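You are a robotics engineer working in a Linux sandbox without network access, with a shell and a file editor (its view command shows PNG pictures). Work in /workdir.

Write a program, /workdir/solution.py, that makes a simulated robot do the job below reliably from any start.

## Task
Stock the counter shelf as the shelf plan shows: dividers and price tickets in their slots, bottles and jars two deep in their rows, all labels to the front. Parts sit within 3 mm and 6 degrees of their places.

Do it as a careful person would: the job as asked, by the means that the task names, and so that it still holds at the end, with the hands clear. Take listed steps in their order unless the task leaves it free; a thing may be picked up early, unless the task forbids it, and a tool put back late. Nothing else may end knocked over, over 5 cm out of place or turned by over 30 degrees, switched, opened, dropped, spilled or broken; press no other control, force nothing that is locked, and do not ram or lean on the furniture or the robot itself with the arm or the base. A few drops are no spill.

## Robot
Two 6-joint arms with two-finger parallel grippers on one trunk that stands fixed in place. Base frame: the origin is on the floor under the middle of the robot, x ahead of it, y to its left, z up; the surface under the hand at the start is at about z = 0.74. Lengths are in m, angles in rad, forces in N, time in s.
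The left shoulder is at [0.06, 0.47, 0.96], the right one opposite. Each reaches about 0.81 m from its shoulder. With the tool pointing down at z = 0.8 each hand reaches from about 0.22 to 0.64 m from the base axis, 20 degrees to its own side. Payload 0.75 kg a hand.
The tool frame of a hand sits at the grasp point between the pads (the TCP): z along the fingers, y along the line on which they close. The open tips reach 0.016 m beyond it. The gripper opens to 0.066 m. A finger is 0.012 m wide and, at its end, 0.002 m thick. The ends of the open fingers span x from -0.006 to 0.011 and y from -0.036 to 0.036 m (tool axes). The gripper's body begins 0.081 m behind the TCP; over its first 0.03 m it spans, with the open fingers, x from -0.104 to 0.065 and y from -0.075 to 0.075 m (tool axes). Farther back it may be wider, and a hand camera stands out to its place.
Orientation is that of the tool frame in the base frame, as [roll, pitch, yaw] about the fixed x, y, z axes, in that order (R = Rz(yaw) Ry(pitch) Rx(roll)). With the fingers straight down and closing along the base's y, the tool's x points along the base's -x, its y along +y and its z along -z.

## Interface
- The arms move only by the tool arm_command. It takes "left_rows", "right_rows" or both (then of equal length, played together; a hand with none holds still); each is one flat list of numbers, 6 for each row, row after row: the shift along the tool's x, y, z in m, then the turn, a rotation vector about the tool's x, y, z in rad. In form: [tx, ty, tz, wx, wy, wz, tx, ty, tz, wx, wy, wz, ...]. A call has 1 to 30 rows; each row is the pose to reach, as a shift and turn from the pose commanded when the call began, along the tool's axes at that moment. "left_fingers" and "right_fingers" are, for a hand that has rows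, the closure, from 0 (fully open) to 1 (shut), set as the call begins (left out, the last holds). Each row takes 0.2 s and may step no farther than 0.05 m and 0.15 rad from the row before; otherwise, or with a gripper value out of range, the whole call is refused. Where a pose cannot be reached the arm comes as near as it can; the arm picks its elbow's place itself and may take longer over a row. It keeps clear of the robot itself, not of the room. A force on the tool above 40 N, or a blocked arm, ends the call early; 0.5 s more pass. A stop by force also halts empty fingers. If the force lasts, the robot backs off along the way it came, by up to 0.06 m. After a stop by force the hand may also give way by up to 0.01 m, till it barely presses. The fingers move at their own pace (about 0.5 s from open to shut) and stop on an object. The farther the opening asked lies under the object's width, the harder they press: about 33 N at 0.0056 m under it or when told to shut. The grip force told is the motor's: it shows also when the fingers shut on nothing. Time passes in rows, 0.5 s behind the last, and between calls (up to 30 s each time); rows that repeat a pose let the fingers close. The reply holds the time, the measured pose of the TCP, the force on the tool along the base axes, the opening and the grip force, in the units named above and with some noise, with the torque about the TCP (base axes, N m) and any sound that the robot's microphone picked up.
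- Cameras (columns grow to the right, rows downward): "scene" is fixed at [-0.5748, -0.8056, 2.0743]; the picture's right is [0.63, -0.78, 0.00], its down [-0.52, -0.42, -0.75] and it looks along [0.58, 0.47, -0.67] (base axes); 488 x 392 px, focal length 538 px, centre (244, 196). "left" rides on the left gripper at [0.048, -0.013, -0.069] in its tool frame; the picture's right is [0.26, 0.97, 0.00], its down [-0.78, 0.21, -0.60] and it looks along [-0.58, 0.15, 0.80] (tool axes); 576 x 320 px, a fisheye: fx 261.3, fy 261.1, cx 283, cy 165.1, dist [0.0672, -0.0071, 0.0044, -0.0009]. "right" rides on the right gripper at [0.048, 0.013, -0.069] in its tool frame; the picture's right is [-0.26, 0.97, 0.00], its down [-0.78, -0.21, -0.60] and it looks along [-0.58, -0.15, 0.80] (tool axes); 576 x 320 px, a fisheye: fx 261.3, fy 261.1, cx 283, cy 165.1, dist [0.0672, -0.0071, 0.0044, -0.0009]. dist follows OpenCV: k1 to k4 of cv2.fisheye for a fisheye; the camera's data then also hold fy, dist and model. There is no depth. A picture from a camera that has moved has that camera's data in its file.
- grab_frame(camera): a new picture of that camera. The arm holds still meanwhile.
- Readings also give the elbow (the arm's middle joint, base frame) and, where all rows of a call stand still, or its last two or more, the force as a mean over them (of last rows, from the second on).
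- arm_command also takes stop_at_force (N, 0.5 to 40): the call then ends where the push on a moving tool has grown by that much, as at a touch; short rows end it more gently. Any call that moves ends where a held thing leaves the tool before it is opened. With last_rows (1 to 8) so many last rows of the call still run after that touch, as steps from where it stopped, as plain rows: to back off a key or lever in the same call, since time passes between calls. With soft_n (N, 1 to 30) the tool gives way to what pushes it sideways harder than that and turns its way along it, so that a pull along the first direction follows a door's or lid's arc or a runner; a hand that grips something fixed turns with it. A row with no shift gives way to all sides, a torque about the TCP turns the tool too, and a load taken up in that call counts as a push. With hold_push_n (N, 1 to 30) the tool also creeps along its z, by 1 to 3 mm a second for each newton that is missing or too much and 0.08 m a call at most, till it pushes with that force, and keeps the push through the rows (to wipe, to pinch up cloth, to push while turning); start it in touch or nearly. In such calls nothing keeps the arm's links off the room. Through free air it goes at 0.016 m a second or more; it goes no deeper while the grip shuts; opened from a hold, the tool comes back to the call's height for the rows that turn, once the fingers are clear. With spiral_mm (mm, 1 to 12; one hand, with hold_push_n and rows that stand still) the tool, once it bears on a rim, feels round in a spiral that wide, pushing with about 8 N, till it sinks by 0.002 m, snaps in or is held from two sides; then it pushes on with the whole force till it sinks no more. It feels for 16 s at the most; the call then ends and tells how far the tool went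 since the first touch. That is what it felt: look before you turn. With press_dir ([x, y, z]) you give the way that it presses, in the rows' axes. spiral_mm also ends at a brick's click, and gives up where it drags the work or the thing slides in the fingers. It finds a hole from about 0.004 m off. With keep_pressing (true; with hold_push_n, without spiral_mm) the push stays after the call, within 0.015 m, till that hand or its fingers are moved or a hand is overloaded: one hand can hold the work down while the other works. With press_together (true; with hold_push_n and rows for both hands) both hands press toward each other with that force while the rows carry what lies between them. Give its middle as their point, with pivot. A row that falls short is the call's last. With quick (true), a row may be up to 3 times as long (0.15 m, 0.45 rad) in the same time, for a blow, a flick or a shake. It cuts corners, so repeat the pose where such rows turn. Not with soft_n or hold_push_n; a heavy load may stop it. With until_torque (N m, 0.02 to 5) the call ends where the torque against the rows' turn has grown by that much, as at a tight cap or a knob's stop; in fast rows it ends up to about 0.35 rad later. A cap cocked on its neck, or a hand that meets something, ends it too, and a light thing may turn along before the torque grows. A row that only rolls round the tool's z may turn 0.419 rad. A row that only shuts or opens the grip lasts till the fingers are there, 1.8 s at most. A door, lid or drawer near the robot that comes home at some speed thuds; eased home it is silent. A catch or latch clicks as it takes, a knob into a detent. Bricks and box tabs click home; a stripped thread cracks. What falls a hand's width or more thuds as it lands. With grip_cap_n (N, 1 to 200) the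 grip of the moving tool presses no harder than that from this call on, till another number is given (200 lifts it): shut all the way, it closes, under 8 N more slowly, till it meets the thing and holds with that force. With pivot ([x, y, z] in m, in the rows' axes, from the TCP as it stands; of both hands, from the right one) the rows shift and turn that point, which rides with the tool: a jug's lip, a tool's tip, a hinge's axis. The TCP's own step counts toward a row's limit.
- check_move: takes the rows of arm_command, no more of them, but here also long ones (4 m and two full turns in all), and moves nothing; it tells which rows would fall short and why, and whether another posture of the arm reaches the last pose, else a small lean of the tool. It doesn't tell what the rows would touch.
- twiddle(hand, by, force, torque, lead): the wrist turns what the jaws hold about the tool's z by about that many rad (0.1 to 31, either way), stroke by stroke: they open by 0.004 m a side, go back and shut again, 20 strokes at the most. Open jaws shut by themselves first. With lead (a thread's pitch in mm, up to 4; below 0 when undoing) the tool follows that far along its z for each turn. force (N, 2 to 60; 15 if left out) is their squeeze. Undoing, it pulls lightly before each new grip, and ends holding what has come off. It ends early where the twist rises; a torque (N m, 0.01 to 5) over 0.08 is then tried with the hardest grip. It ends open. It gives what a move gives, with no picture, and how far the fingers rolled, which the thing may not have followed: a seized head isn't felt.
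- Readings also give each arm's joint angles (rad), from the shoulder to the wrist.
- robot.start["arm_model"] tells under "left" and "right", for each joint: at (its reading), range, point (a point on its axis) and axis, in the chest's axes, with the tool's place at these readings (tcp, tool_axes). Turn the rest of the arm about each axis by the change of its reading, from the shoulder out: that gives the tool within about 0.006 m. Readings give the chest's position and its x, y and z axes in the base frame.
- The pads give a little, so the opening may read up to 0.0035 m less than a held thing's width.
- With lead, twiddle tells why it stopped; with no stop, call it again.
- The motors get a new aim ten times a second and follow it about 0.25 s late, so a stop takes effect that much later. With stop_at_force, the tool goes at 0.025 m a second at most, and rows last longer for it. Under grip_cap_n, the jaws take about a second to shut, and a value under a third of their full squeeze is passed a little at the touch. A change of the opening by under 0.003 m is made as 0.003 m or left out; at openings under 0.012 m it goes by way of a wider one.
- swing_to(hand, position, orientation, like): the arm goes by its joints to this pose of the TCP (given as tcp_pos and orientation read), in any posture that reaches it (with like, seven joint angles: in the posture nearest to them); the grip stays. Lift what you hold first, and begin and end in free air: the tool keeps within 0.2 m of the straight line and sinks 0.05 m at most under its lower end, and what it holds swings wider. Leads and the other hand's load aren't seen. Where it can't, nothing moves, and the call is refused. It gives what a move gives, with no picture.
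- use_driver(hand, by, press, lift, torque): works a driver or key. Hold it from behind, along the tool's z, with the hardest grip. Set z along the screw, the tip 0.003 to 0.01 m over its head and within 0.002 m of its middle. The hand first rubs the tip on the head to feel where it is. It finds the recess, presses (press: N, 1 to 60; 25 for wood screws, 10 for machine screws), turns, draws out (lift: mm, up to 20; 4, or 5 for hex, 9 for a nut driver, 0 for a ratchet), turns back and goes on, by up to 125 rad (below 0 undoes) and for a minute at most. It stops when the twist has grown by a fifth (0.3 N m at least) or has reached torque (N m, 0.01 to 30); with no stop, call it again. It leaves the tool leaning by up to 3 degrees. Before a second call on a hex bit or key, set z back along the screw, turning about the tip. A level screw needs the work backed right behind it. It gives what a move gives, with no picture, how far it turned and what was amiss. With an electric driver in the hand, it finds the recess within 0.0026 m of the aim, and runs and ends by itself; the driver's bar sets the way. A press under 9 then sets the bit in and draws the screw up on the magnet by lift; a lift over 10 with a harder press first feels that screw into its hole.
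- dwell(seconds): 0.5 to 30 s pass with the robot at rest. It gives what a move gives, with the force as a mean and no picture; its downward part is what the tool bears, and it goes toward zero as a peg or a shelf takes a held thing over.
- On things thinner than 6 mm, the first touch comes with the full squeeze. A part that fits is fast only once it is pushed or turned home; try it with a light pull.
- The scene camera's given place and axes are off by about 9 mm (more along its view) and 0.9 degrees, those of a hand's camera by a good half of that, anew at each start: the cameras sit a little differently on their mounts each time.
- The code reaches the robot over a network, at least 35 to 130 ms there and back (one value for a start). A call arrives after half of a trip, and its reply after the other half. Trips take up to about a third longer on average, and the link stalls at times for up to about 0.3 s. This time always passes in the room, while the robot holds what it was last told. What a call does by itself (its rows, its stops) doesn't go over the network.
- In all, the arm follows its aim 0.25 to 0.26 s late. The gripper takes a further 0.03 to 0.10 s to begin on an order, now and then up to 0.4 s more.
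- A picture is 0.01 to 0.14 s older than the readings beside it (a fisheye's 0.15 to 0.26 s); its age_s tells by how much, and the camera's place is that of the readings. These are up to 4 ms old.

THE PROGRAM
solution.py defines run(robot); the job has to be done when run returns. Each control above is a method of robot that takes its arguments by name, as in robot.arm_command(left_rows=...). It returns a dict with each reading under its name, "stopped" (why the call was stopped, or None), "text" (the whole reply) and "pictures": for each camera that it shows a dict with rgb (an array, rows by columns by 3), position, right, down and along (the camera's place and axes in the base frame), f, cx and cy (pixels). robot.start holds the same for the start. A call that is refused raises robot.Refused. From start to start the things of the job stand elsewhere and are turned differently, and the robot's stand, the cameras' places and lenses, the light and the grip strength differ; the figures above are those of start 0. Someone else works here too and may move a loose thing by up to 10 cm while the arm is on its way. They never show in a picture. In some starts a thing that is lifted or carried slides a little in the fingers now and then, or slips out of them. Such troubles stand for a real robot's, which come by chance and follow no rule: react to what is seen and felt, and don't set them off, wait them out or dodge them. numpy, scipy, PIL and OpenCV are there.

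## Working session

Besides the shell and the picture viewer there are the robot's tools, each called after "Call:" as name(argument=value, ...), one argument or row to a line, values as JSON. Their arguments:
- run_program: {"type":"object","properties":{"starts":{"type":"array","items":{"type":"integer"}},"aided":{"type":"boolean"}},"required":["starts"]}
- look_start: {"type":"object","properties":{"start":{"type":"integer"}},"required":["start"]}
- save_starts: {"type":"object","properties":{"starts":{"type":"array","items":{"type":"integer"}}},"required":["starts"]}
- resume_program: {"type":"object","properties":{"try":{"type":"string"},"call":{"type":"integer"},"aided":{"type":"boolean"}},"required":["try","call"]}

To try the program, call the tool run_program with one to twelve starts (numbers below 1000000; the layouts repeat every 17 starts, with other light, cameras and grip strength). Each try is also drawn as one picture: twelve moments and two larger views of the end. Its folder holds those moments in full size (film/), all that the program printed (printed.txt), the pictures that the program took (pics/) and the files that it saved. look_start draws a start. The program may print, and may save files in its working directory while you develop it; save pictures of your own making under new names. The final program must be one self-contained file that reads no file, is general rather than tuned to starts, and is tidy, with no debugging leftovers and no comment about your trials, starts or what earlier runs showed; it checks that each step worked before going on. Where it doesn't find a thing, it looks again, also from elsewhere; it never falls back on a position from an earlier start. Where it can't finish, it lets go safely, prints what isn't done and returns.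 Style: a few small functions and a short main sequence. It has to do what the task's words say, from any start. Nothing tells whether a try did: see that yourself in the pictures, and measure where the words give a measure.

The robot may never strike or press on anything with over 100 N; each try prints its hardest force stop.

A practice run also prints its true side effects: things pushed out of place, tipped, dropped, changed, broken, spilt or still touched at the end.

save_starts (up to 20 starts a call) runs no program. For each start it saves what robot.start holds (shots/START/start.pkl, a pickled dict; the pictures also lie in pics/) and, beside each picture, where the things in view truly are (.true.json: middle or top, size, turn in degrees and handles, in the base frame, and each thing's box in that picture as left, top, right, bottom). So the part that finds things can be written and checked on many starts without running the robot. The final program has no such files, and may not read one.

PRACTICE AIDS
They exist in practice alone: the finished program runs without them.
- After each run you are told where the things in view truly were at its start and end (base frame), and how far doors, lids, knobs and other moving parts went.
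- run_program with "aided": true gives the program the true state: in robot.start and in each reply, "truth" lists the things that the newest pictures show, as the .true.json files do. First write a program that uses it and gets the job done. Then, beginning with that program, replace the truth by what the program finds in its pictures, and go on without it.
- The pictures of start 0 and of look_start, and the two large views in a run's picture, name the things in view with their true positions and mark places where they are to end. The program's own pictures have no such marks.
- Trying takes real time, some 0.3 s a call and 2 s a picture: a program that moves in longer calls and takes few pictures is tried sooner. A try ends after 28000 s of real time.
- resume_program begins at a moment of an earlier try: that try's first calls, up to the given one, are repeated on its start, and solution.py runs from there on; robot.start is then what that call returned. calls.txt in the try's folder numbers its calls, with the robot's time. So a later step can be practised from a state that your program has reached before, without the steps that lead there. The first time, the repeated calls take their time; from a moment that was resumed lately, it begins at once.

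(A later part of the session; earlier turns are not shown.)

View /workdir/tmp/a.png

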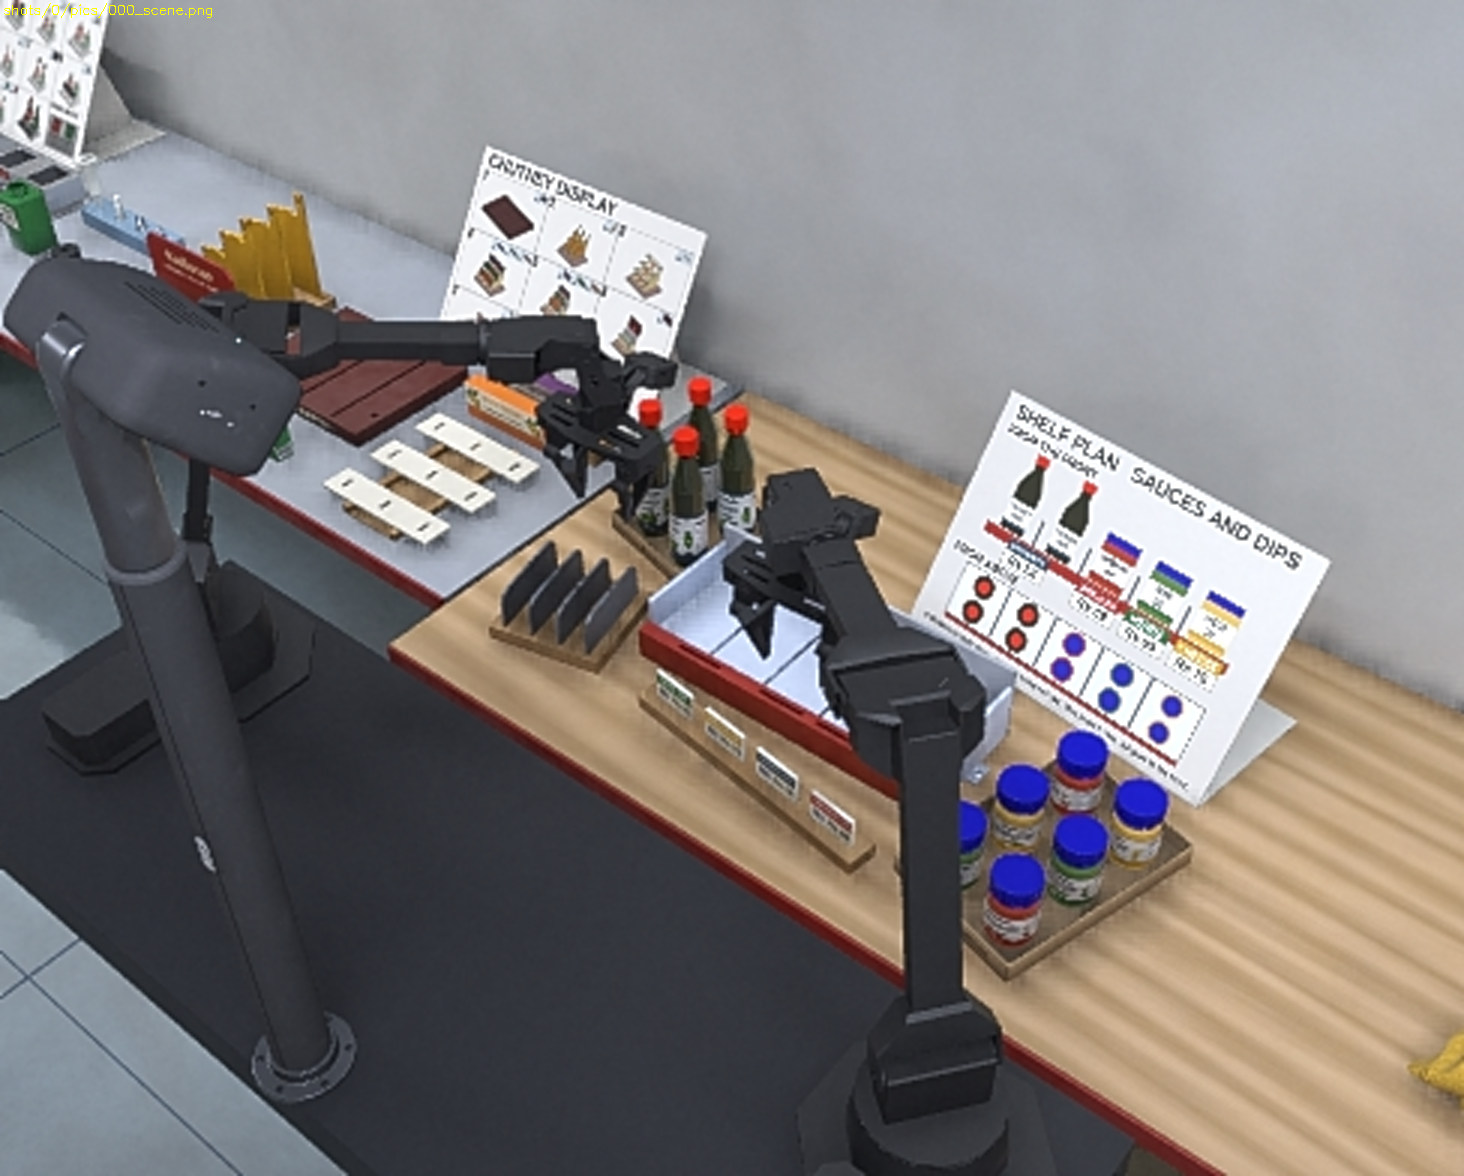

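View /workdir/tmp/b.png

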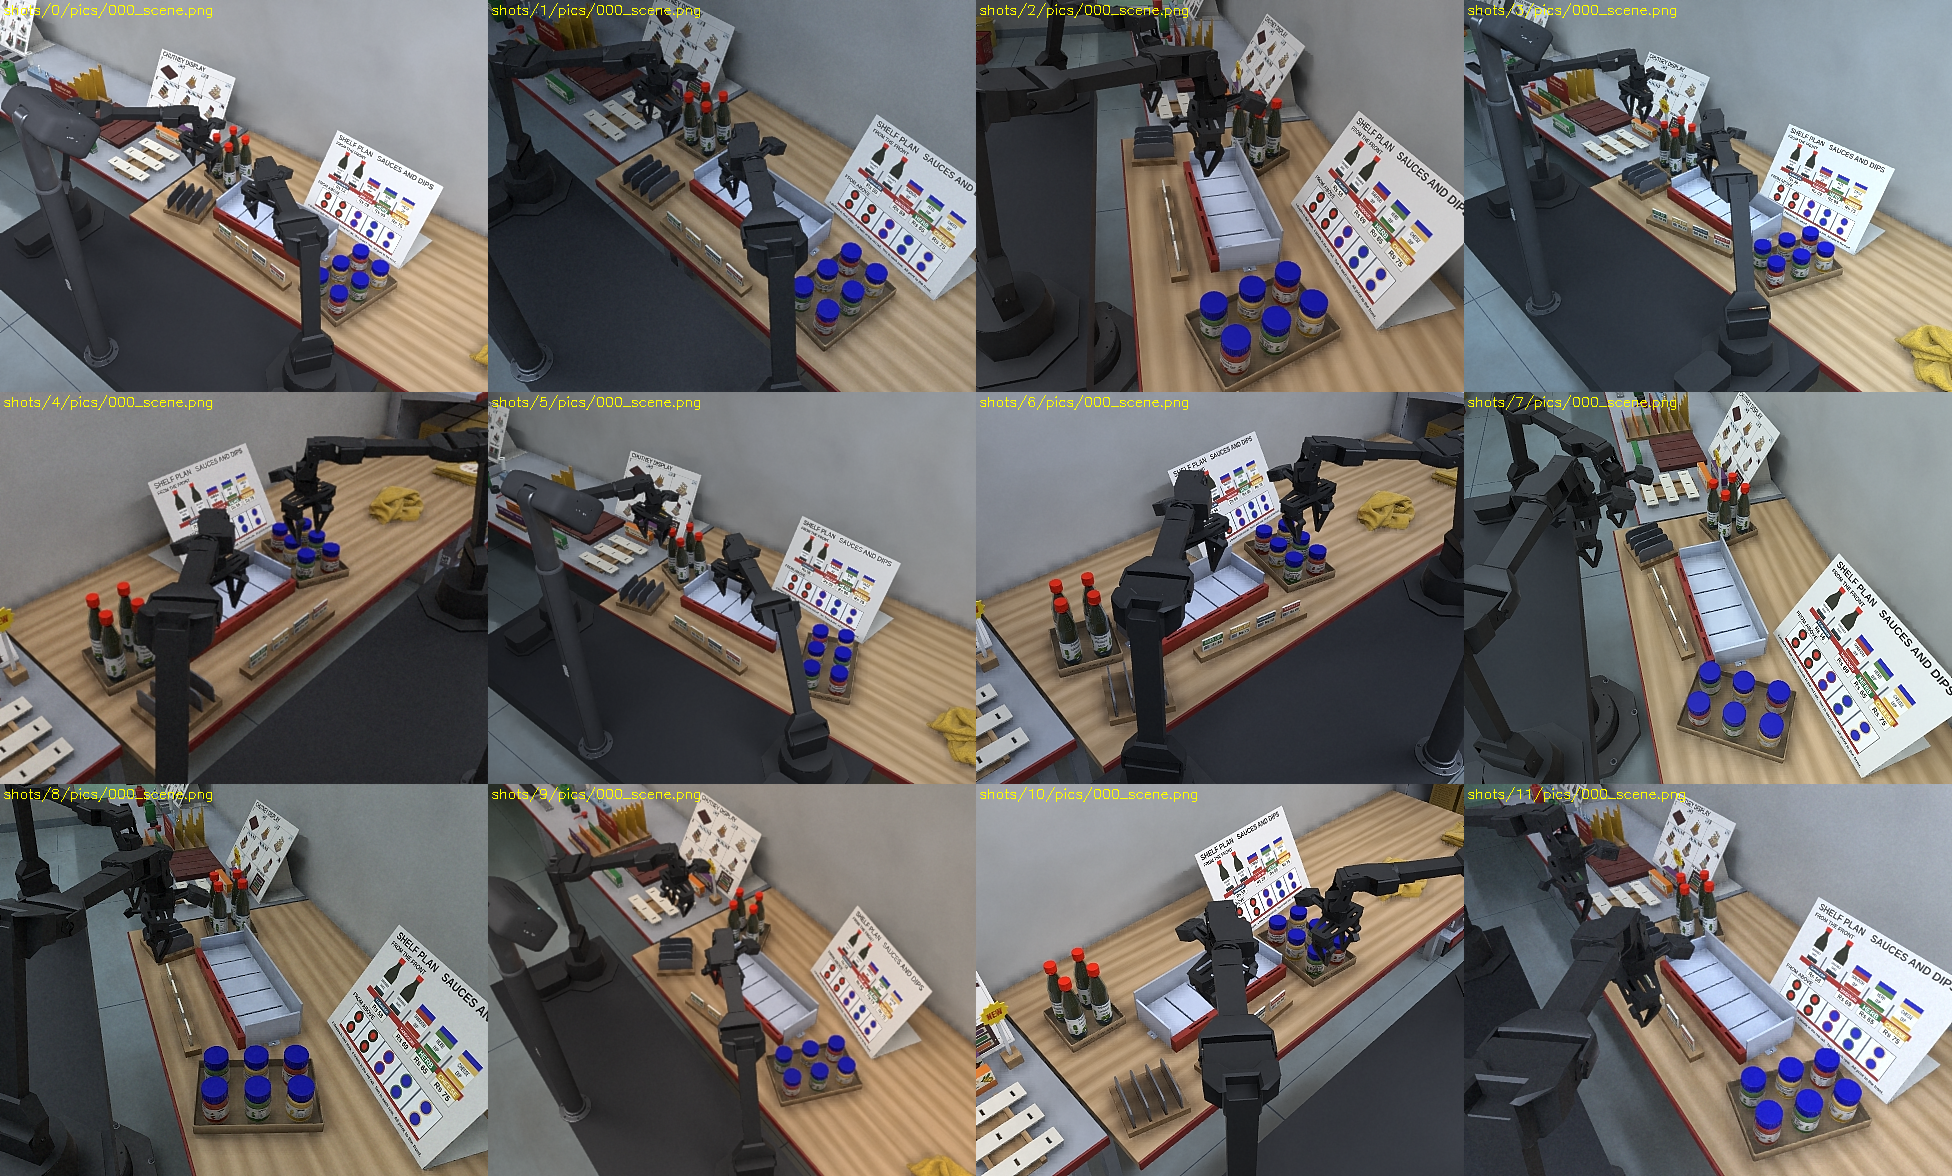

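View /workdir/tmp/c.png

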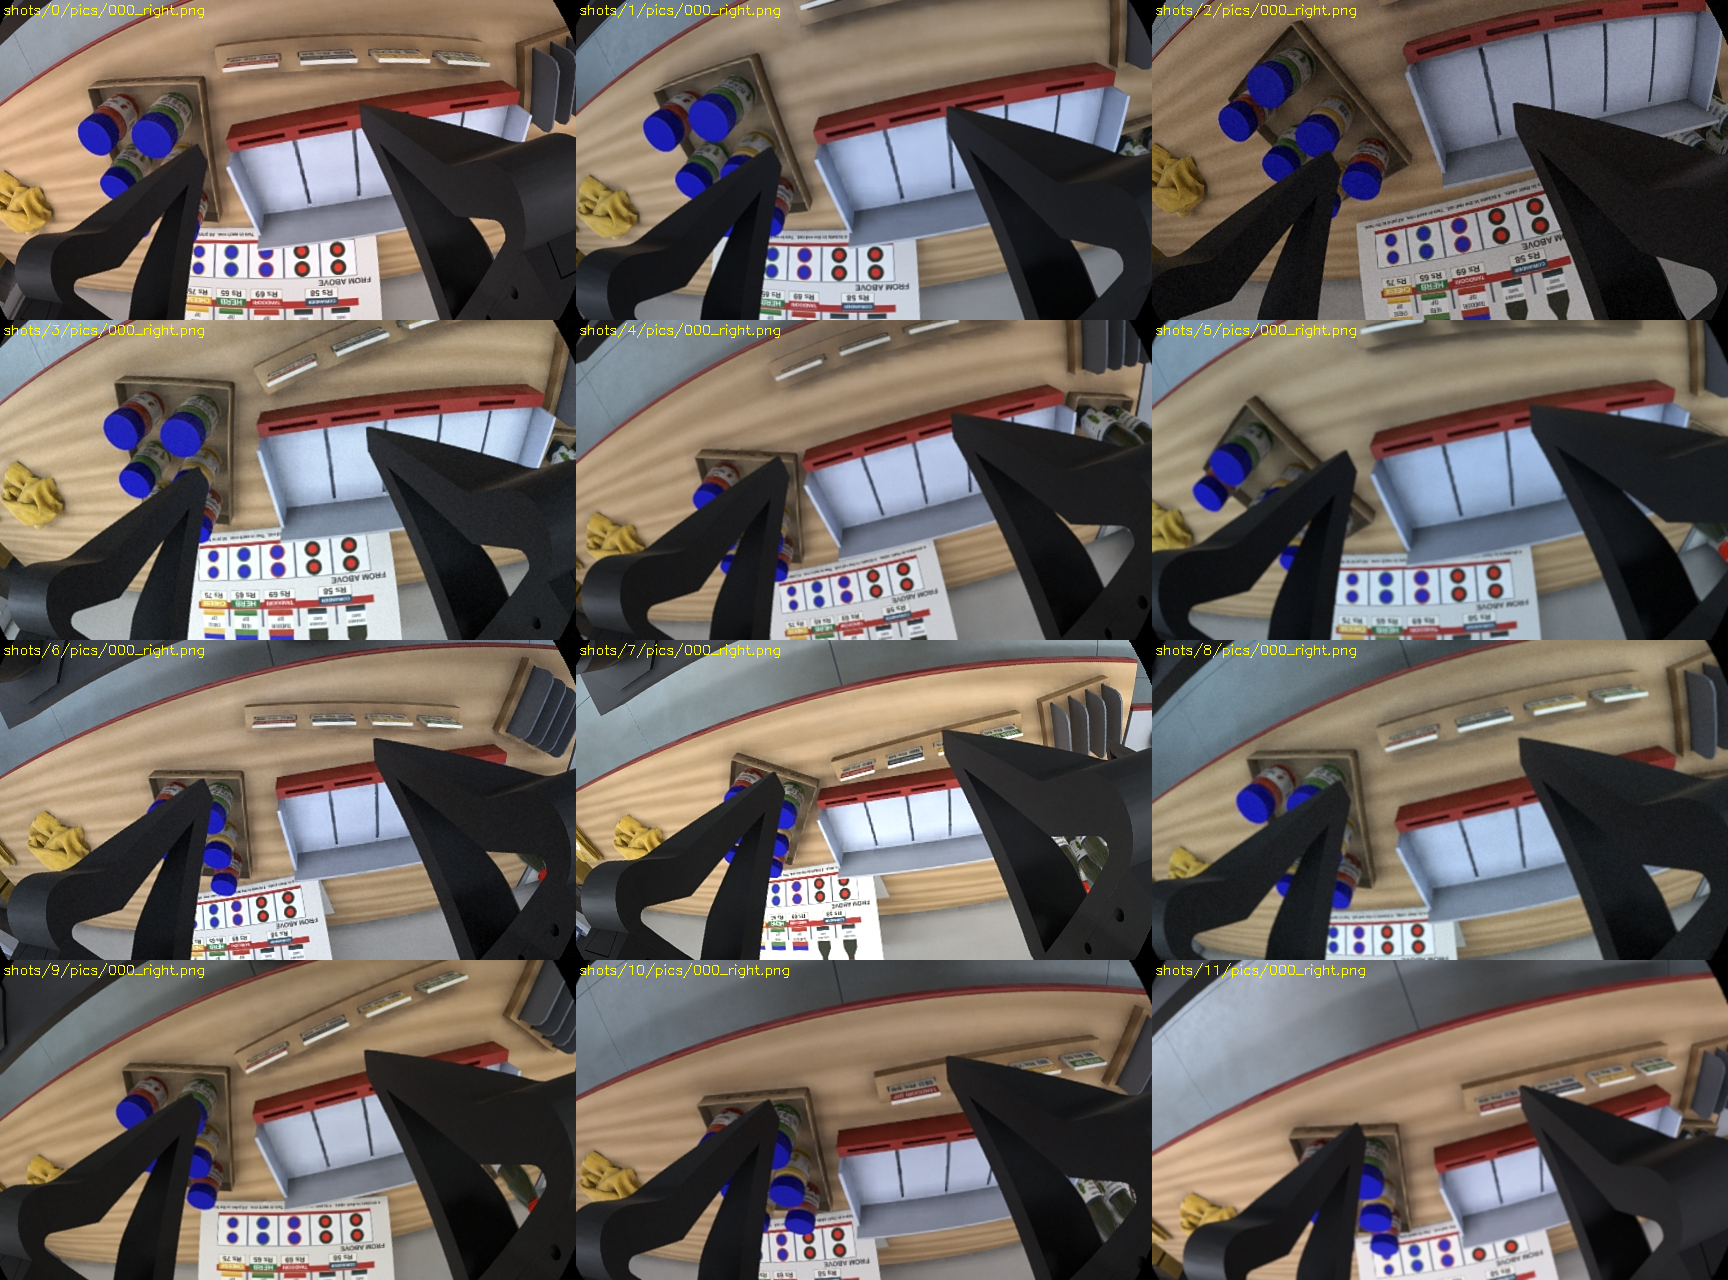

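```bash
cd /workdir; cat > tmp/t.py <<'E'
import json,pickle,numpy as np
for s in range(17):
    T={}
    for c in('scene','left','right'):
        j=json.load(open(f'shots/{s}/pics/000_{c}.true.json'))
        for t in j['things']: T[(t['name'],tuple(t['centre']))]=t
        if s==0: print([k for k in j])
    d=pickle.load(open(f'shots/{s}/start.pkl','rb'))
    print('==',s,d['left_tcp_pos'],d['right_tcp_pos'],'shoulder',d['arm_model']['left']['point'][1],d['chest position'],'scene',d['pictures']['scene']['position'],d['pictures']['scene']['f'],d['pictures']['left']['f'],d['pictures']['right']['f'])
    print('  ',' | '.join(f"{t['name'].split()[0][:4]}{t['name'].split()[-1][:3]} {t['centre'][0]:.3f} {t['centre'][1]:.3f} {t['yaw']:.0f}" for t in sorted(T.values(),key=lambda t:(t['name'].split()[-1],-t['centre'][1]))), {t['foot_top_z'][0] for t in T.values()})
E
python3 tmp/t.py
```

```text
['time_s', 'things']
['time_s', 'things']
['time_s', 'things']
== 0 [0.4004, 0.196, 0.9949] [0.3297, -0.1279, 0.9943] shoulder [0.06, 0.47, 0.0] [0.0002, -0.0, 0.96] scene [-0.5748 -0.8056  2.0743] 538.5 261.3 261.3
   coribot 0.619 0.320 -69 | coribot 0.692 0.301 -154 | coribot 0.600 0.247 -114 | coribot 0.673 0.228 -84 | sheldiv 0.411 0.341 13 | sheldiv 0.420 0.304 13 | sheldiv 0.429 0.267 13 | sheldiv 0.437 0.230 13 | herbjar 0.382 -0.296 -136 | cheejar 0.464 -0.319 -66 | tandjar 0.359 -0.377 -91 | herbjar 0.441 -0.400 -101 | herbtic 0.378 0.078 -98 | cheetic 0.366 -0.004 -98 | coritic 0.354 -0.087 -98 | tandtic 0.343 -0.169 -98 {0.746, 0.748, 0.744}
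== 1 [0.3073, 0.1765, 1.0886] [0.3438, -0.0839, 0.9942] shoulder [0.06, 0.47, 0.0] [0.0001, 0.0, 0.9601] scene [-0.2631 -0.6873  1.8852] 524.7 261.3 261.3
   coribot 0.659 0.400 -136 | coribot 0.584 0.395 -51 | coribot 0.665 0.325 -66 | coribot 0.589 0.319 -96 | sheldiv 0.355 0.382 5 | sheldiv 0.358 0.344 5 | sheldiv 0.361 0.307 5 | sheldiv 0.364 0.269 5 | herbjar 0.360 -0.272 -126 | cheejar 0.445 -0.281 -56 | tandjar 0.352 -0.355 -81 | herbjar 0.436 -0.364 -91 | herbtic 0.297 0.141 -92 | cheetic 0.295 0.058 -92 | coritic 0.293 -0.025 -92 | tandtic 0.291 -0.108 -92 {0.746, 0.748, 0.744}
== 2 [0.3496, 0.0578, 0.9934] [0.4272, -0.2903, 1.0208] shoulder [0.06, 0.47, 0.0] [-0.0, 0.0, 0.9601] scene [ 0.2969 -0.9691  1.4623] 420.7 261.3 261.3
   coribot 0.678 0.173 -107 | coribot 0.614 0.132 -22 | coribot 0.720 0.110 -37 | coribot 0.656 0.068 -67 | sheldiv 0.362 0.271 -6 | sheldiv 0.358 0.233 -6 | sheldiv 0.354 0.195 -6 | sheldiv 0.350 0.158 -6 | cheejar 0.487 -0.460 -34 | herbjar 0.405 -0.483 -104 | herbjar 0.509 -0.541 -69 | tandjar 0.427 -0.563 -59 | herbtic 0.359 -0.047 -90 | cheetic 0.359 -0.130 -90 | coritic 0.358 -0.213 -90 | tandtic 0.358 -0.296 -90 {0.746, 0.748, 0.744}
== 3 [0.3417, 0.3143, 1.0892] [0.3482, -0.0593, 1.0162] shoulder [0.06, 0.47, 0.0] [-0.0, 0.0001, 0.9598] scene [-0.5862 -1.0111  1.8555] 538.5 261.3 261.3
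   coribot 0.565 0.456 -63 | coribot 0.640 0.446 -148 | coribot 0.555 0.381 -108 | coribot 0.630 0.371 -78 | sheldiv 0.418 0.458 0 | sheldiv 0.417 0.420 0 | sheldiv 0.417 0.382 0 | sheldiv 0.417 0.344 0 | herbjar 0.407 -0.211 -139 | cheejar 0.487 -0.238 -69 | tandjar 0.379 -0.290 -94 | herbjar 0.459 -0.318 -104 | herbtic 0.308 0.169 -75 | cheetic 0.329 0.088 -75 | coritic 0.350 0.008 -75 | tandtic 0.371 -0.072 -75 {0.746, 0.748, 0.744}
== 4 [0.3414, 0.094, 0.9944] [0.364, -0.2059, 1.0391] shoulder [0.06, 0.47, 0.0] [-0.0, 0.0001, 0.96] scene [-0.2745  0.6829  1.6612] 538.5 261.3 261.3
   coribot 0.565 0.231 -66 | coribot 0.639 0.216 -151 | coribot 0.550 0.156 -111 | coribot 0.624 0.142 -81 | sheldiv 0.391 0.252 2 | sheldiv 0.393 0.214 2 | sheldiv 0.394 0.176 2 | sheldiv 0.396 0.138 2 | herbjar 0.505 -0.405 -143 | cheejar 0.583 -0.438 -73 | tandjar 0.472 -0.482 -98 | herbjar 0.550 -0.515 -108 | herbtic 0.350 -0.027 -89 | cheetic 0.351 -0.110 -89 | coritic 0.352 -0.193 -89 | tandtic 0.353 -0.276 -89 {0.746, 0.748, 0.744}
== 5 [0.3424, 0.2936, 1.0799] [0.3523, -0.0346, 0.993] shoulder [0.06, 0.47, 0.0] [-0.0001, -0.0001, 0.96] scene [-0.6735 -0.8066  2.0211] 538.5 261.3 261.3
   coribot 0.576 0.440 -78 | coribot 0.646 0.410 -163 | coribot 0.546 0.370 -123 | coribot 0.616 0.340 -93 | sheldiv 0.359 0.473 14 | sheldiv 0.368 0.436 14 | sheldiv 0.377 0.399 14 | sheldiv 0.386 0.362 14 | cheejar 0.462 -0.270 -29 | herbjar 0.382 -0.301 -99 | herbjar 0.492 -0.349 -64 | tandjar 0.412 -0.379 -54 | herbtic 0.331 0.188 -96 | cheetic 0.323 0.105 -96 | coritic 0.314 0.023 -96 | tandtic 0.306 -0.060 -96 {0.746, 0.748, 0.744}
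== 6 [0.3071, 0.1764, 1.0749] [0.2682, -0.1106, 1.0696] shoulder [0.06, 0.47, 0.0] [0.0, 0.0001, 0.9601] scene [-0.3924  0.7264  1.73  ] 538.5 261.3 261.3
   coribot 0.560 0.379 -74 | coribot 0.632 0.354 -159 | coribot 0.536 0.307 -119 | coribot 0.608 0.282 -89 | sheldiv 0.388 0.369 -24 | sheldiv 0.373 0.335 -24 | sheldiv 0.358 0.300 -24 | sheldiv 0.343 0.265 -24 | herbjar 0.438 -0.288 -133 | cheejar 0.521 -0.308 -63 | tandjar 0.419 -0.370 -88 | herbjar 0.502 -0.390 -98 | herbtic 0.362 0.090 -99 | cheetic 0.349 0.008 -99 | coritic 0.336 -0.074 -99 | tandtic 0.322 -0.156 -99 {0.746, 0.748, 0.744}
== 7 [0.3341, 0.1168, 0.9948] [0.2625, -0.1233, 1.0926] shoulder [0.06, 0.47, 0.0] [-0.0, -0.0002, 0.96] scene [ 0.3452 -0.8023  1.6593] 388.8 261.3 261.3
   coribot 0.738 0.305 -126 | coribot 0.664 0.286 -41 | coribot 0.757 0.231 -56 | coribot 0.683 0.213 -86 | sheldiv 0.401 0.286 15 | sheldiv 0.411 0.249 15 | sheldiv 0.421 0.212 15 | sheldiv 0.431 0.175 15 | herbjar 0.470 -0.337 -154 | cheejar 0.541 -0.384 -84 | tandjar 0.423 -0.406 -109 | herbjar 0.494 -0.454 -119 | herbtic 0.408 0.058 -84 | cheetic 0.416 -0.025 -84 | coritic 0.425 -0.107 -84 | tandtic 0.433 -0.190 -84 {0.746, 0.748, 0.744}
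== 8 [0.3245, 0.1425, 0.9954] [0.337, -0.1076, 0.9941] shoulder [0.06, 0.47, 0.0] [-0.0001, -0.0001, 0.9599] scene [ 0.2646 -0.9297  1.5101] 437.0 261.3 261.3
   coribot 0.600 0.350 -61 | coribot 0.676 0.342 -146 | coribot 0.592 0.275 -106 | coribot 0.667 0.267 -76 | sheldiv 0.404 0.333 12 | sheldiv 0.412 0.296 12 | sheldiv 0.421 0.258 12 | sheldiv 0.429 0.221 12 | herbjar 0.405 -0.310 -139 | cheejar 0.486 -0.337 -69 | tandjar 0.379 -0.389 -94 | herbjar 0.459 -0.417 -104 | herbtic 0.380 0.082 -91 | cheetic 0.379 -0.001 -91 | coritic 0.378 -0.084 -91 | tandtic 0.376 -0.167 -91 {0.746, 0.748, 0.744}
== 9 [0.3289, 0.2597, 1.1226] [0.2883, -0.0299, 1.0356] shoulder [0.06, 0.47, 0.0] [-0.0, -0.0002, 0.9601] scene [-0.2903 -0.8736  2.1916] 538.5 261.3 261.3
   coribot 0.667 0.398 -105 | coribot 0.605 0.354 -20 | coribot 0.711 0.336 -35 | coribot 0.649 0.292 -65 | sheldiv 0.404 0.447 -34 | sheldiv 0.383 0.415 -34 | sheldiv 0.362 0.384 -34 | sheldiv 0.340 0.352 -34 | herbjar 0.385 -0.204 -143 | cheejar 0.463 -0.237 -73 | tandjar 0.352 -0.281 -98 | herbjar 0.431 -0.314 -108 | herbtic 0.313 0.167 -81 | cheetic 0.327 0.085 -81 | coritic 0.340 0.003 -81 | tandtic 0.354 -0.079 -81 {0.746, 0.748, 0.744}
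== 10 [0.3558, 0.2218, 1.0678] [0.3374, -0.1056, 0.9946] shoulder [0.06, 0.47, 0.0] [0.0001, -0.0002, 0.9599] scene [-0.1858  0.7284  1.8118] 538.5 261.3 261.3
   coribot 0.748 0.378 -58 | coribot 0.824 0.374 -143 | coribot 0.744 0.302 -103 | coribot 0.820 0.298 -73 | sheldiv 0.477 0.423 -16 | sheldiv 0.466 0.387 -16 | sheldiv 0.455 0.350 -16 | sheldiv 0.445 0.314 -16 | herbjar 0.486 -0.253 -127 | cheejar 0.570 -0.264 -57 | tandjar 0.476 -0.337 -82 | herbjar 0.560 -0.347 -92 | herbtic 0.444 0.184 -87 | cheetic 0.449 0.102 -87 | coritic 0.454 0.019 -87 | tandtic 0.459 -0.064 -87 {0.746, 0.748, 0.744}
== 11 [0.3188, 0.154, 1.0731] [0.3303, -0.1277, 0.9952] shoulder [0.06, 0.47, 0.0] [-0.0001, 0.0, 0.96] scene [ 0.1693 -0.6362  1.5362] 406.1 261.3 261.3
   coribot 0.711 0.402 -76 | coribot 0.782 0.375 -161 | coribot 0.684 0.331 -121 | coribot 0.755 0.304 -91 | sheldiv 0.540 0.442 -1 | sheldiv 0.540 0.404 -1 | sheldiv 0.539 0.366 -1 | sheldiv 0.539 0.328 -1 | herbjar 0.497 -0.272 -136 | cheejar 0.578 -0.296 -66 | tandjar 0.474 -0.353 -91 | herbjar 0.555 -0.377 -101 | herbtic 0.466 0.182 -92 | cheetic 0.463 0.099 -92 | coritic 0.459 0.016 -92 | tandtic 0.456 -0.066 -92 {0.746, 0.748, 0.744}
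== 12 [0.3656, 0.2033, 1.0281] [0.3356, -0.1131, 1.0248] shoulder [0.06, 0.47, 0.0] [-0.0, 0.0, 0.96] scene [ 0.3536 -0.8967  1.4208] 434.0 261.3 261.3
   coribot 0.638 0.324 -71 | coribot 0.711 0.303 -156 | coribot 0.617 0.251 -116 | coribot 0.690 0.230 -86 | sheldiv 0.457 0.368 -6 | sheldiv 0.454 0.330 -6 | sheldiv 0.450 0.293 -6 | sheldiv 0.446 0.255 -6 | herbjar 0.421 -0.321 -142 | cheejar 0.500 -0.354 -72 | tandjar 0.389 -0.399 -97 | herbjar 0.468 -0.432 -107 | herbtic 0.385 0.125 -97 | cheetic 0.375 0.043 -97 | coritic 0.365 -0.039 -97 | tandtic 0.355 -0.122 -97 {0.746, 0.748, 0.744}
== 13 [0.3262, 0.1367, 0.995] [0.3112, -0.1695, 1.05] shoulder [0.06, 0.47, 0.0] [-0.0, -0.0001, 0.96] scene [ 0.0214 -0.8788  1.4677] 405.4 261.3 261.3
   coribot 0.611 0.285 -71 | coribot 0.684 0.264 -156 | coribot 0.590 0.212 -116 | coribot 0.662 0.191 -86 | sheldiv 0.366 0.268 9 | sheldiv 0.372 0.231 9 | sheldiv 0.378 0.193 9 | sheldiv 0.384 0.156 9 | herbjar 0.466 -0.373 -141 | cheejar 0.546 -0.403 -71 | tandjar 0.436 -0.451 -96 | herbjar 0.516 -0.482 -106 | herbtic 0.309 0.054 -92 | cheetic 0.307 -0.029 -92 | coritic 0.305 -0.112 -92 | tandtic 0.302 -0.195 -92 {0.746, 0.748, 0.744}
== 14 [0.3323, 0.1216, 0.9943] [0.3759, -0.1834, 0.9953] shoulder [0.06, 0.47, 0.0] [0.0001, -0.0, 0.9599] scene [-0.6983 -0.9025  1.8849] 538.5 261.3 261.3
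   coribot 0.642 0.346 -68 | coribot 0.716 0.329 -153 | coribot 0.625 0.272 -113 | coribot 0.699 0.255 -83 | sheldiv 0.429 0.357 -23 | sheldiv 0.414 0.322 -23 | sheldiv 0.399 0.287 -23 | sheldiv 0.384 0.252 -23 | cheejar 0.440 -0.350 -40 | herbjar 0.356 -0.365 -110 | herbjar 0.455 -0.432 -75 | tandjar 0.371 -0.448 -65 | herbtic 0.356 0.114 -83 | cheetic 0.366 0.031 -83 | coritic 0.376 -0.051 -83 | tandtic 0.386 -0.134 -83 {0.746, 0.748, 0.744}
== 15 [0.3428, 0.3109, 1.0507] [0.2856, -0.0491, 1.0512] shoulder [0.06, 0.47, 0.0] [0.0, -0.0001, 0.96] scene [-0.0074 -0.3777  1.7034] 439.1 261.3 261.3
   coribot 0.579 0.435 -138 | coribot 0.503 0.432 -53 | coribot 0.582 0.359 -68 | coribot 0.506 0.356 -98 | sheldiv 0.343 0.463 2 | sheldiv 0.344 0.425 2 | sheldiv 0.346 0.387 2 | sheldiv 0.347 0.349 2 | herbjar 0.415 -0.230 -122 | cheejar 0.500 -0.232 -52 | tandjar 0.413 -0.314 -77 | herbjar 0.498 -0.316 -87 | herbtic 0.319 0.151 -76 | cheetic 0.340 0.071 -76 | coritic 0.361 -0.009 -76 | tandtic 0.381 -0.090 -76 {0.746, 0.748, 0.744}
== 16 [0.3417, 0.0931, 0.9944] [0.261, -0.1271, 1.0991] shoulder [0.06, 0.47, 0.0] [0.0001, -0.0002, 0.96] scene [-0.5379 -0.7804  2.2095] 538.5 261.3 261.3
   coribot 0.500 0.302 -50 | coribot 0.582 0.233 -65 | coribot 0.507 0.226 -95 | sheldiv 0.346 0.282 -3 | sheldiv 0.344 0.244 -3 | sheldiv 0.343 0.207 -3 | sheldiv 0.341 0.169 -3 | tandjar 0.489 -0.374 -120 | cheejar 0.406 -0.396 -35 | herbjar 0.324 -0.418 -105 | herbjar 0.428 -0.477 -70 | tandjar 0.346 -0.499 -60 | herbtic 0.327 0.082 -87 | cheetic 0.332 -0.001 -87 | coritic 0.337 -0.084 -87 | tandtic 0.342 -0.167 -87 {0.746, 0.748, 0.744}
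```

```bash
cd /workdir; cat > solution.py <<'E'
def run(robot):
    print(robot.start.keys())
    print(robot.start.get('truth'))
    print([a for a in dir(robot) if not a.startswith('_')])
    r = robot.arm_command(left_rows=[0,0,-0.03,0,0,0], right_rows=[0,0,-0.03,0,0,0])
    print({k:v for k,v in r.items() if k not in('pictures','truth')}, r['pictures'].keys())
    r = robot.check_move(left_rows=[-0.6,0,0,0,0,0])
    print(r)
    r = robot.grab_frame(camera='left')
    print({k:v for k,v in r.items() if k not in('pictures','truth')}, r['pictures'].keys())
E
```

```text
(no output)
```

Call:
run_program(
  starts=[0],
  aided=true,
)

```text
start 0: the program ran to its end; ended at 1 s after 3 calls; force stops 0; side effects: none; picture: runs/003_start0/film.png
truly, at the start (base frame, m): shelf divider middle [0.411, 0.341, 0.778], turned 13.0 degrees; shelf divider middle [0.42, 0.304, 0.778], turned 13.0 degrees; shelf divider middle [0.429, 0.267, 0.778], turned 13.0 degrees; shelf divider middle [0.437, 0.23, 0.778], turned 13.0 degrees; herb price ticket middle [0.378, 0.078, 0.772], turned -98.0 degrees; cheese price ticket middle [0.366, -0.004, 0.772], turned -98.0 degrees; coriander price ticket middle [0.354, -0.087, 0.772], turned -98.0 degrees; tandoori price ticket middle [0.343, -0.169, 0.772], turned -98.0 degrees; coriander sauce bottle middle [0.619, 0.32, 0.842], turned -69.0 degrees; coriander sauce bottle middle [0.6, 0.247, 0.842], turned -114.0 degrees; coriander sauce bottle middle [0.692, 0.301, 0.842], turned -154.0 degrees; coriander sauce bottle middle [0.673, 0.228, 0.842], turned -84.0 degrees; herb dip jar middle [0.382, -0.296, 0.788], turned -136.0 degrees; tandoori dip jar middle [0.359, -0.377, 0.788], turned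 -91.0 degrees; cheese dip jar middle [0.464, -0.319, 0.788], turned -66.0 degrees; herb dip jar middle [0.441, -0.4, 0.788], turned -101.0 degrees
truly, at the end (base frame, m): shelf divider middle [0.411, 0.341, 0.778], turned 13.0 degrees; shelf divider middle [0.42, 0.304, 0.778], turned 13.0 degrees; shelf divider middle [0.429, 0.267, 0.778], turned 13.0 degrees; shelf divider middle [0.437, 0.23, 0.778], turned 13.0 degrees; herb price ticket middle [0.378, 0.078, 0.772], turned -98.0 degrees; cheese price ticket middle [0.366, -0.004, 0.772], turned -98.0 degrees; coriander price ticket middle [0.354, -0.087, 0.772], turned -98.0 degrees; tandoori price ticket middle [0.343, -0.169, 0.772], turned -98.0 degrees; coriander sauce bottle middle [0.619, 0.32, 0.842], turned -69.0 degrees; coriander sauce bottle middle [0.6, 0.247, 0.842], turned -114.0 degrees; coriander sauce bottle middle [0.692, 0.301, 0.842], turned -154.0 degrees; coriander sauce bottle middle [0.673, 0.228, 0.842], turned -84.0 degrees; herb dip jar middle [0.382, -0.296, 0.788], turned -136.0 degrees; tandoori dip jar middle [0.359, -0.377, 0.788], turned -91.0 degrees; cheese dip jar middle [0.464, -0.319, 0.788], turned -66.0 degrees; herb dip jar middle [0.441, -0.4, 0.788], turned -101.0 degrees
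se from here)', 'truth': [{'name': 'shelf divider', 'centre': [0.411, 0.341, 0.778], 'size': [0.124, 0.004, 0.064], 'yaw': 13.0, 'tilt': 0, 'foot_top_z': [0.746, 0.81]}, {'name': 'shelf divider', 'centre': [0.42, 0.304, 0.778], 'size': [0.124, 0.004, 0.064], 'yaw': 13.0, 'tilt': 0, 'foot_top_z': [0.746, 0.81]}, {'name': 'shelf divider', 'centre': [0.429, 0.267, 0.778], 'size': [0.124, 0.004, 0.064], 'yaw': 13.0, 'tilt': 0, 'foot_top_z': [0.746, 0.81]}, {'name': 'shelf divider', 'centre': [0.437, 0.23, 0.778], 'size': [0.124, 0.004, 0.064], 'yaw': 13.0, 'tilt': 0, 'foot_top_z': [0.746, 0.81]}, {'name': 'herb price ticket', 'centre': [0.378, 0.078, 0.772], 'size': [0.06, 0.005, 0.048], 'yaw': -98.0, 'tilt': 0, 'foot_top_z': [0.748, 0.796]}, {'name': 'cheese price ticket', 'centre': [0.366, -0.004, 0.772], 'size': [0.06, 0.005, 0.048], 'yaw': -98.0, 'tilt': 0, 'foot_top_z': [0.748, 0.796]}, {'name': 'coriander price ticket', 'centre': [0.354, -0.087, 0.772], 'size': [0.06, 0.005, 0.048], 'yaw': -98.0, 'tilt': 0, 'foot_top_z': [0.748, 0.796]}, {'name': 'tandoori price ticket', 'centre': [0.343, -0.169, 0.772], 'size': [0.06, 0.005, 0.048], 'yaw': -98.0, 'tilt': 0, 'foot_top_z': [0.748, 0.796]}, {'name': 'coriander sauce bottle', 'centre': [0.619, 0.32, 0.842], 'size': [0.047, 0.047, 0.196], 'yaw': -69.0, 'tilt': 0, 'foot_top_z': [0.744, 0.94]}, {'name': 'coriander sauce bottle', 'centre': [0.6, 0.247, 0.842], 'size': [0.047, 0.047, 0.196], 'yaw': -114.0, 'tilt': 0, 'foot_top_z': [0.744, 0.94]}, {'name': 'coriander sauce bottle', 'centre': [0.692, 0.301, 0.842], 'size': [0.047, 0.047, 0.196], 'yaw': -154.0, 'tilt': 0, 'foot_top_z': [0.744, 0.94]}, {'name': 'coriander sauce bottle', 'centre': [0.673, 0.228, 0.842], 'size': [0.047, 0.047, 0.196], 'yaw': -84.0, 'tilt': 0, 'foot_top_z':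 [0.744, 0.94]}, {'name': 'herb dip jar', 'centre': [0.382, -0.296, 0.788], 'size': [0.054, 0.054, 0.088], 'yaw': -136.0, 'tilt': 0, 'foot_top_z': [0.744, 0.832]}, {'name': 'tandoori dip jar', 'centre': [0.359, -0.377, 0.788], 'size': [0.054, 0.054, 0.088], 'yaw': -91.0, 'tilt': 0, 'foot_top_z': [0.744, 0.832]}, {'name': 'cheese dip jar', 'centre': [0.464, -0.319, 0.788], 'size': [0.054, 0.054, 0.088], 'yaw': -66.0, 'tilt': 0, 'foot_top_z': [0.744, 0.832]}, {'name': 'herb dip jar', 'centre': [0.441, -0.4, 0.788], 'size': [0.054, 0.054, 0.088], 'yaw': -101.0, 'tilt': 0, 'foot_top_z': [0.744, 0.832]}], 'pictures': {}}
{'stopped': None, 'text': 'taken', 'taken': ''} dict_keys(['left'])
```

```bash
cd /workdir; ls -R runs/003_start0; cat runs/003_start0/calls.txt; cut -c1-1500 runs/003_start0/printed.txt
```

```text
runs/003_start0:
calls.txt
film
film.png
pics
printed.txt
solution.py

runs/003_start0/film:
00_0s.png
01_0s.png
02_0s.png
03_0s.png
04_0s.png
05_0s.png
06_1s.png
07_1s.png
08_1s.png
09_1s.png
10_1s.png
11_1s.png

runs/003_start0/pics:
000_left.json
000_left.png
000_right.json
000_right.png
000_scene.json
000_scene.png
003_left.json
003_left.png
1 0.8 s arm_command
2 0.9 s check_move
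3 0.9 s grab_frame
dict_keys(['stopped', 'text', 'time', 'left_tcp_pos', 'left_orientation', 'left_force', 'left_ft_torque', 'left_opening', 'left_finger_force', 'left_joint angles', 'left_elbow', 'right_tcp_pos', 'right_orientation', 'right_force', 'right_ft_torque', 'right_opening', 'right_finger_force', 'right_joint angles', 'right_elbow', 'chest position', 'chest axes', 'truth', 'pictures', 'arm_model'])
[{'name': 'shelf divider', 'centre': [0.411, 0.341, 0.778], 'size': [0.124, 0.004, 0.064], 'yaw': 13.0, 'tilt': 0, 'foot_top_z': [0.746, 0.81]}, {'name': 'shelf divider', 'centre': [0.42, 0.304, 0.778], 'size': [0.124, 0.004, 0.064], 'yaw': 13.0, 'tilt': 0, 'foot_top_z': [0.746, 0.81]}, {'name': 'shelf divider', 'centre': [0.429, 0.267, 0.778], 'size': [0.124, 0.004, 0.064], 'yaw': 13.0, 'tilt': 0, 'foot_top_z': [0.746, 0.81]}, {'name': 'shelf divider', 'centre': [0.437, 0.23, 0.778], 'size': [0.124, 0.004, 0.064], 'yaw': 13.0, 'tilt': 0, 'foot_top_z': [0.746, 0.81]}, {'name': 'herb price ticket', 'centre': [0.378, 0.078, 0.772], 'size': [0.06, 0.005, 0.048], 'yaw': -98.0, 'tilt': 0, 'foot_top_z': [0.748, 0.796]}, {'name': 'cheese price ticket', 'centre': [0.366, -0.004, 0.772], 'size': [0.06, 0.005, 0.048], 'yaw': -98.0, 'tilt': 0, 'foot_top_z': [0.748, 0.796]}, {'name': 'coriander price ticket', 'centre': [0.354, -0.087, 0.772], 'size': [0.06, 0.005, 0.048], 'yaw': -98.0, 'tilt': 0, 'foot_top_z': [0.748, 0.796]}, {'name': 'tandoori price ticket', 'centre': [0.343, -0.169, 0.772], 'size': [0.06, 0.005, 0.048], 'yaw': -98.0, 'tilt': 0, 'foot_top_z': [0.748, 0.796]}, {'name': 'coriander sauce bottle', 'centre': [0.619, 0.32, 0.842], 'size': [0.047, 0.047, 0.196], 'yaw': -69.0, 'tilt': 0, 'foot_top_z': [0.744, 0.94]}, {'name': 'coriander sauce bottle', 'centre': [0.6,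 0.247, 0.842], 'size': [0.047, 0.047, 0.196], 'yaw': -114.0, 'tilt': 0, 'foot_top_z': [0.744, 0.94]}, {'name': 
['Refused', 'start']
{'stopped': None, 'text': "time: 0.8\nleft_tcp_pos: [0.4014, 0.1955, 1.0204]\nleft_orientation: [3.13, -0.014, -3.14]\nleft_force: [-2.2, 1.7, -1.7]\nleft_ft_torque: [-0.05, -0.1, 0.0]\nleft_opening: 0.066\nleft_finger_force: 0.0\nleft_joint angles: [0.677, 0.286, 0.0, 1.319, 0.0, 1.553, 0.679]\nleft_elbow: [0.1709, 0.3809, 1.2311]\nright_tcp_pos: [0.3297, -0.1284, 1.02]\nright_orientation: [-3.122, -0.019, 3.142]\nright_force: [-3.1, -3.0, -2.5]\nright_ft_torque: [0.03, -0.09, 0.0]\nright_opening: 0.066\nright_finger_force: 0.0\nright_joint angles: [0.901, 0.283, 0.0, 1.328, 0.003, 1.559, 0.901]\nright_elbow: [0.1471, -0.3599, 1.2321]\nleft joints allow a turn about the tool's z of: [3.665, -2.269]\nright joints allow a turn about the tool's z of: [2.094, -3.84]\nchest position: [0.0002, -0.0, 0.96]\nchest axes: [[1.0, 0.0, 0.0], [0.0, 1.0, 0.0], [0.0, 0.0, 1.0]]", 'time': 0.8, 'left_tcp_pos': [0.4014, 0.1955, 1.0204], 'left_orientation': [3.13, -0.014, -3.14], 'left_force': [-2.2, 1.7, -1.7], 'left_ft_torque': [-0.05, -0.1, 0.0], 'left_opening': 0.066, 'left_finger_force': 0.0, 'left_joint angles': [0.677, 0.286, 0.0, 1.319, 0.0, 1.553, 0.679], 'left_elbow': [0.1709, 0.3809, 1.2311], 'right_tcp_pos': [0.3297, -0.1284, 1.02], 'right_orientation': [-3.122, -0.019, 3.142], 'right_force': [-3.1, -3.0, -2.5], 'right_ft_torque': [0.03, -0.09, 0.0], 'right_opening': 0.066, 'right_finger_force': 0.0, 'right_joint angles': [0.901, 0.283, 0.0, 1.328, 0.003, 1.559, 0.901], 'right_elbo
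{'stopped': None, 'text': 'left hand would fall short: row 1 (row 1: the arm is stretched; short by 0.472 m and 0.0 rad; no clear posture reaches the last pose from here)', 'left hand would fall short': 'row 1 (row 1: the arm is stretched; short by 0.472 m and 0.0 rad; no clear posture reaches the last pose from here)', 'truth': [{'name': 'shelf divider', 'centre': [0.411, 0.341, 0.778], 'size': [0.124, 0.004, 0.064], 'yaw': 13.0, 'tilt': 0, 'foot_top_z': [0.746, 0.81]}, {'name': 'shelf divider', 'centre': [0.42, 0.304, 0.778], 'size': [0.124, 0.004, 0.064], 'yaw': 13.0, 'tilt': 0, 'foot_top_z': [0.746, 0.81]}, {'name': 'shelf divider', 'centre': [0.429, 0.267, 0.778], 'size': [0.124, 0.004, 0.064], 'yaw': 13.0, 'tilt': 0, 'foot_top_z': [0.746, 0.81]}, {'name': 'shelf divider', 'centre': [0.437, 0.23, 0.778], 'size': [0.124, 0.004, 0.064], 'yaw': 13.0, 'tilt': 0, 'foot_top_z': [0.746, 0.81]}, {'name': 'herb price ticket', 'centre': [0.378, 0.078, 0.772], 'size': [0.06, 0.005, 0.048], 'yaw': -98.0, 'tilt': 0, 'foot_top_z': [0.748, 0.796]}, {'name': 'cheese price ticket', 'centre': [0.366, -0.004, 0.772], 'size': [0.06, 0.005, 0.048], 'yaw': -98.0, 'tilt': 0, 'foot_top_z': [0.748, 0.796]}, {'name': 'coriander price ticket', 'centre': [0.354, -0.087, 0.772], 'size': [0.06, 0.005, 0.048], 'yaw': -98.0, 'tilt': 0, 'foot_top_z': [0.748, 0.796]}, {'name': 'tandoori price ticket', 'centre': [0.343, -0.169, 0.772], 'size': [0.06, 0.005, 0.048], 'yaw': -98.0, 'tilt': 0, 'foot_top_z': [
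{'stopped': None, 'text': 'taken', 'taken': ''} dict_keys(['left'])
```

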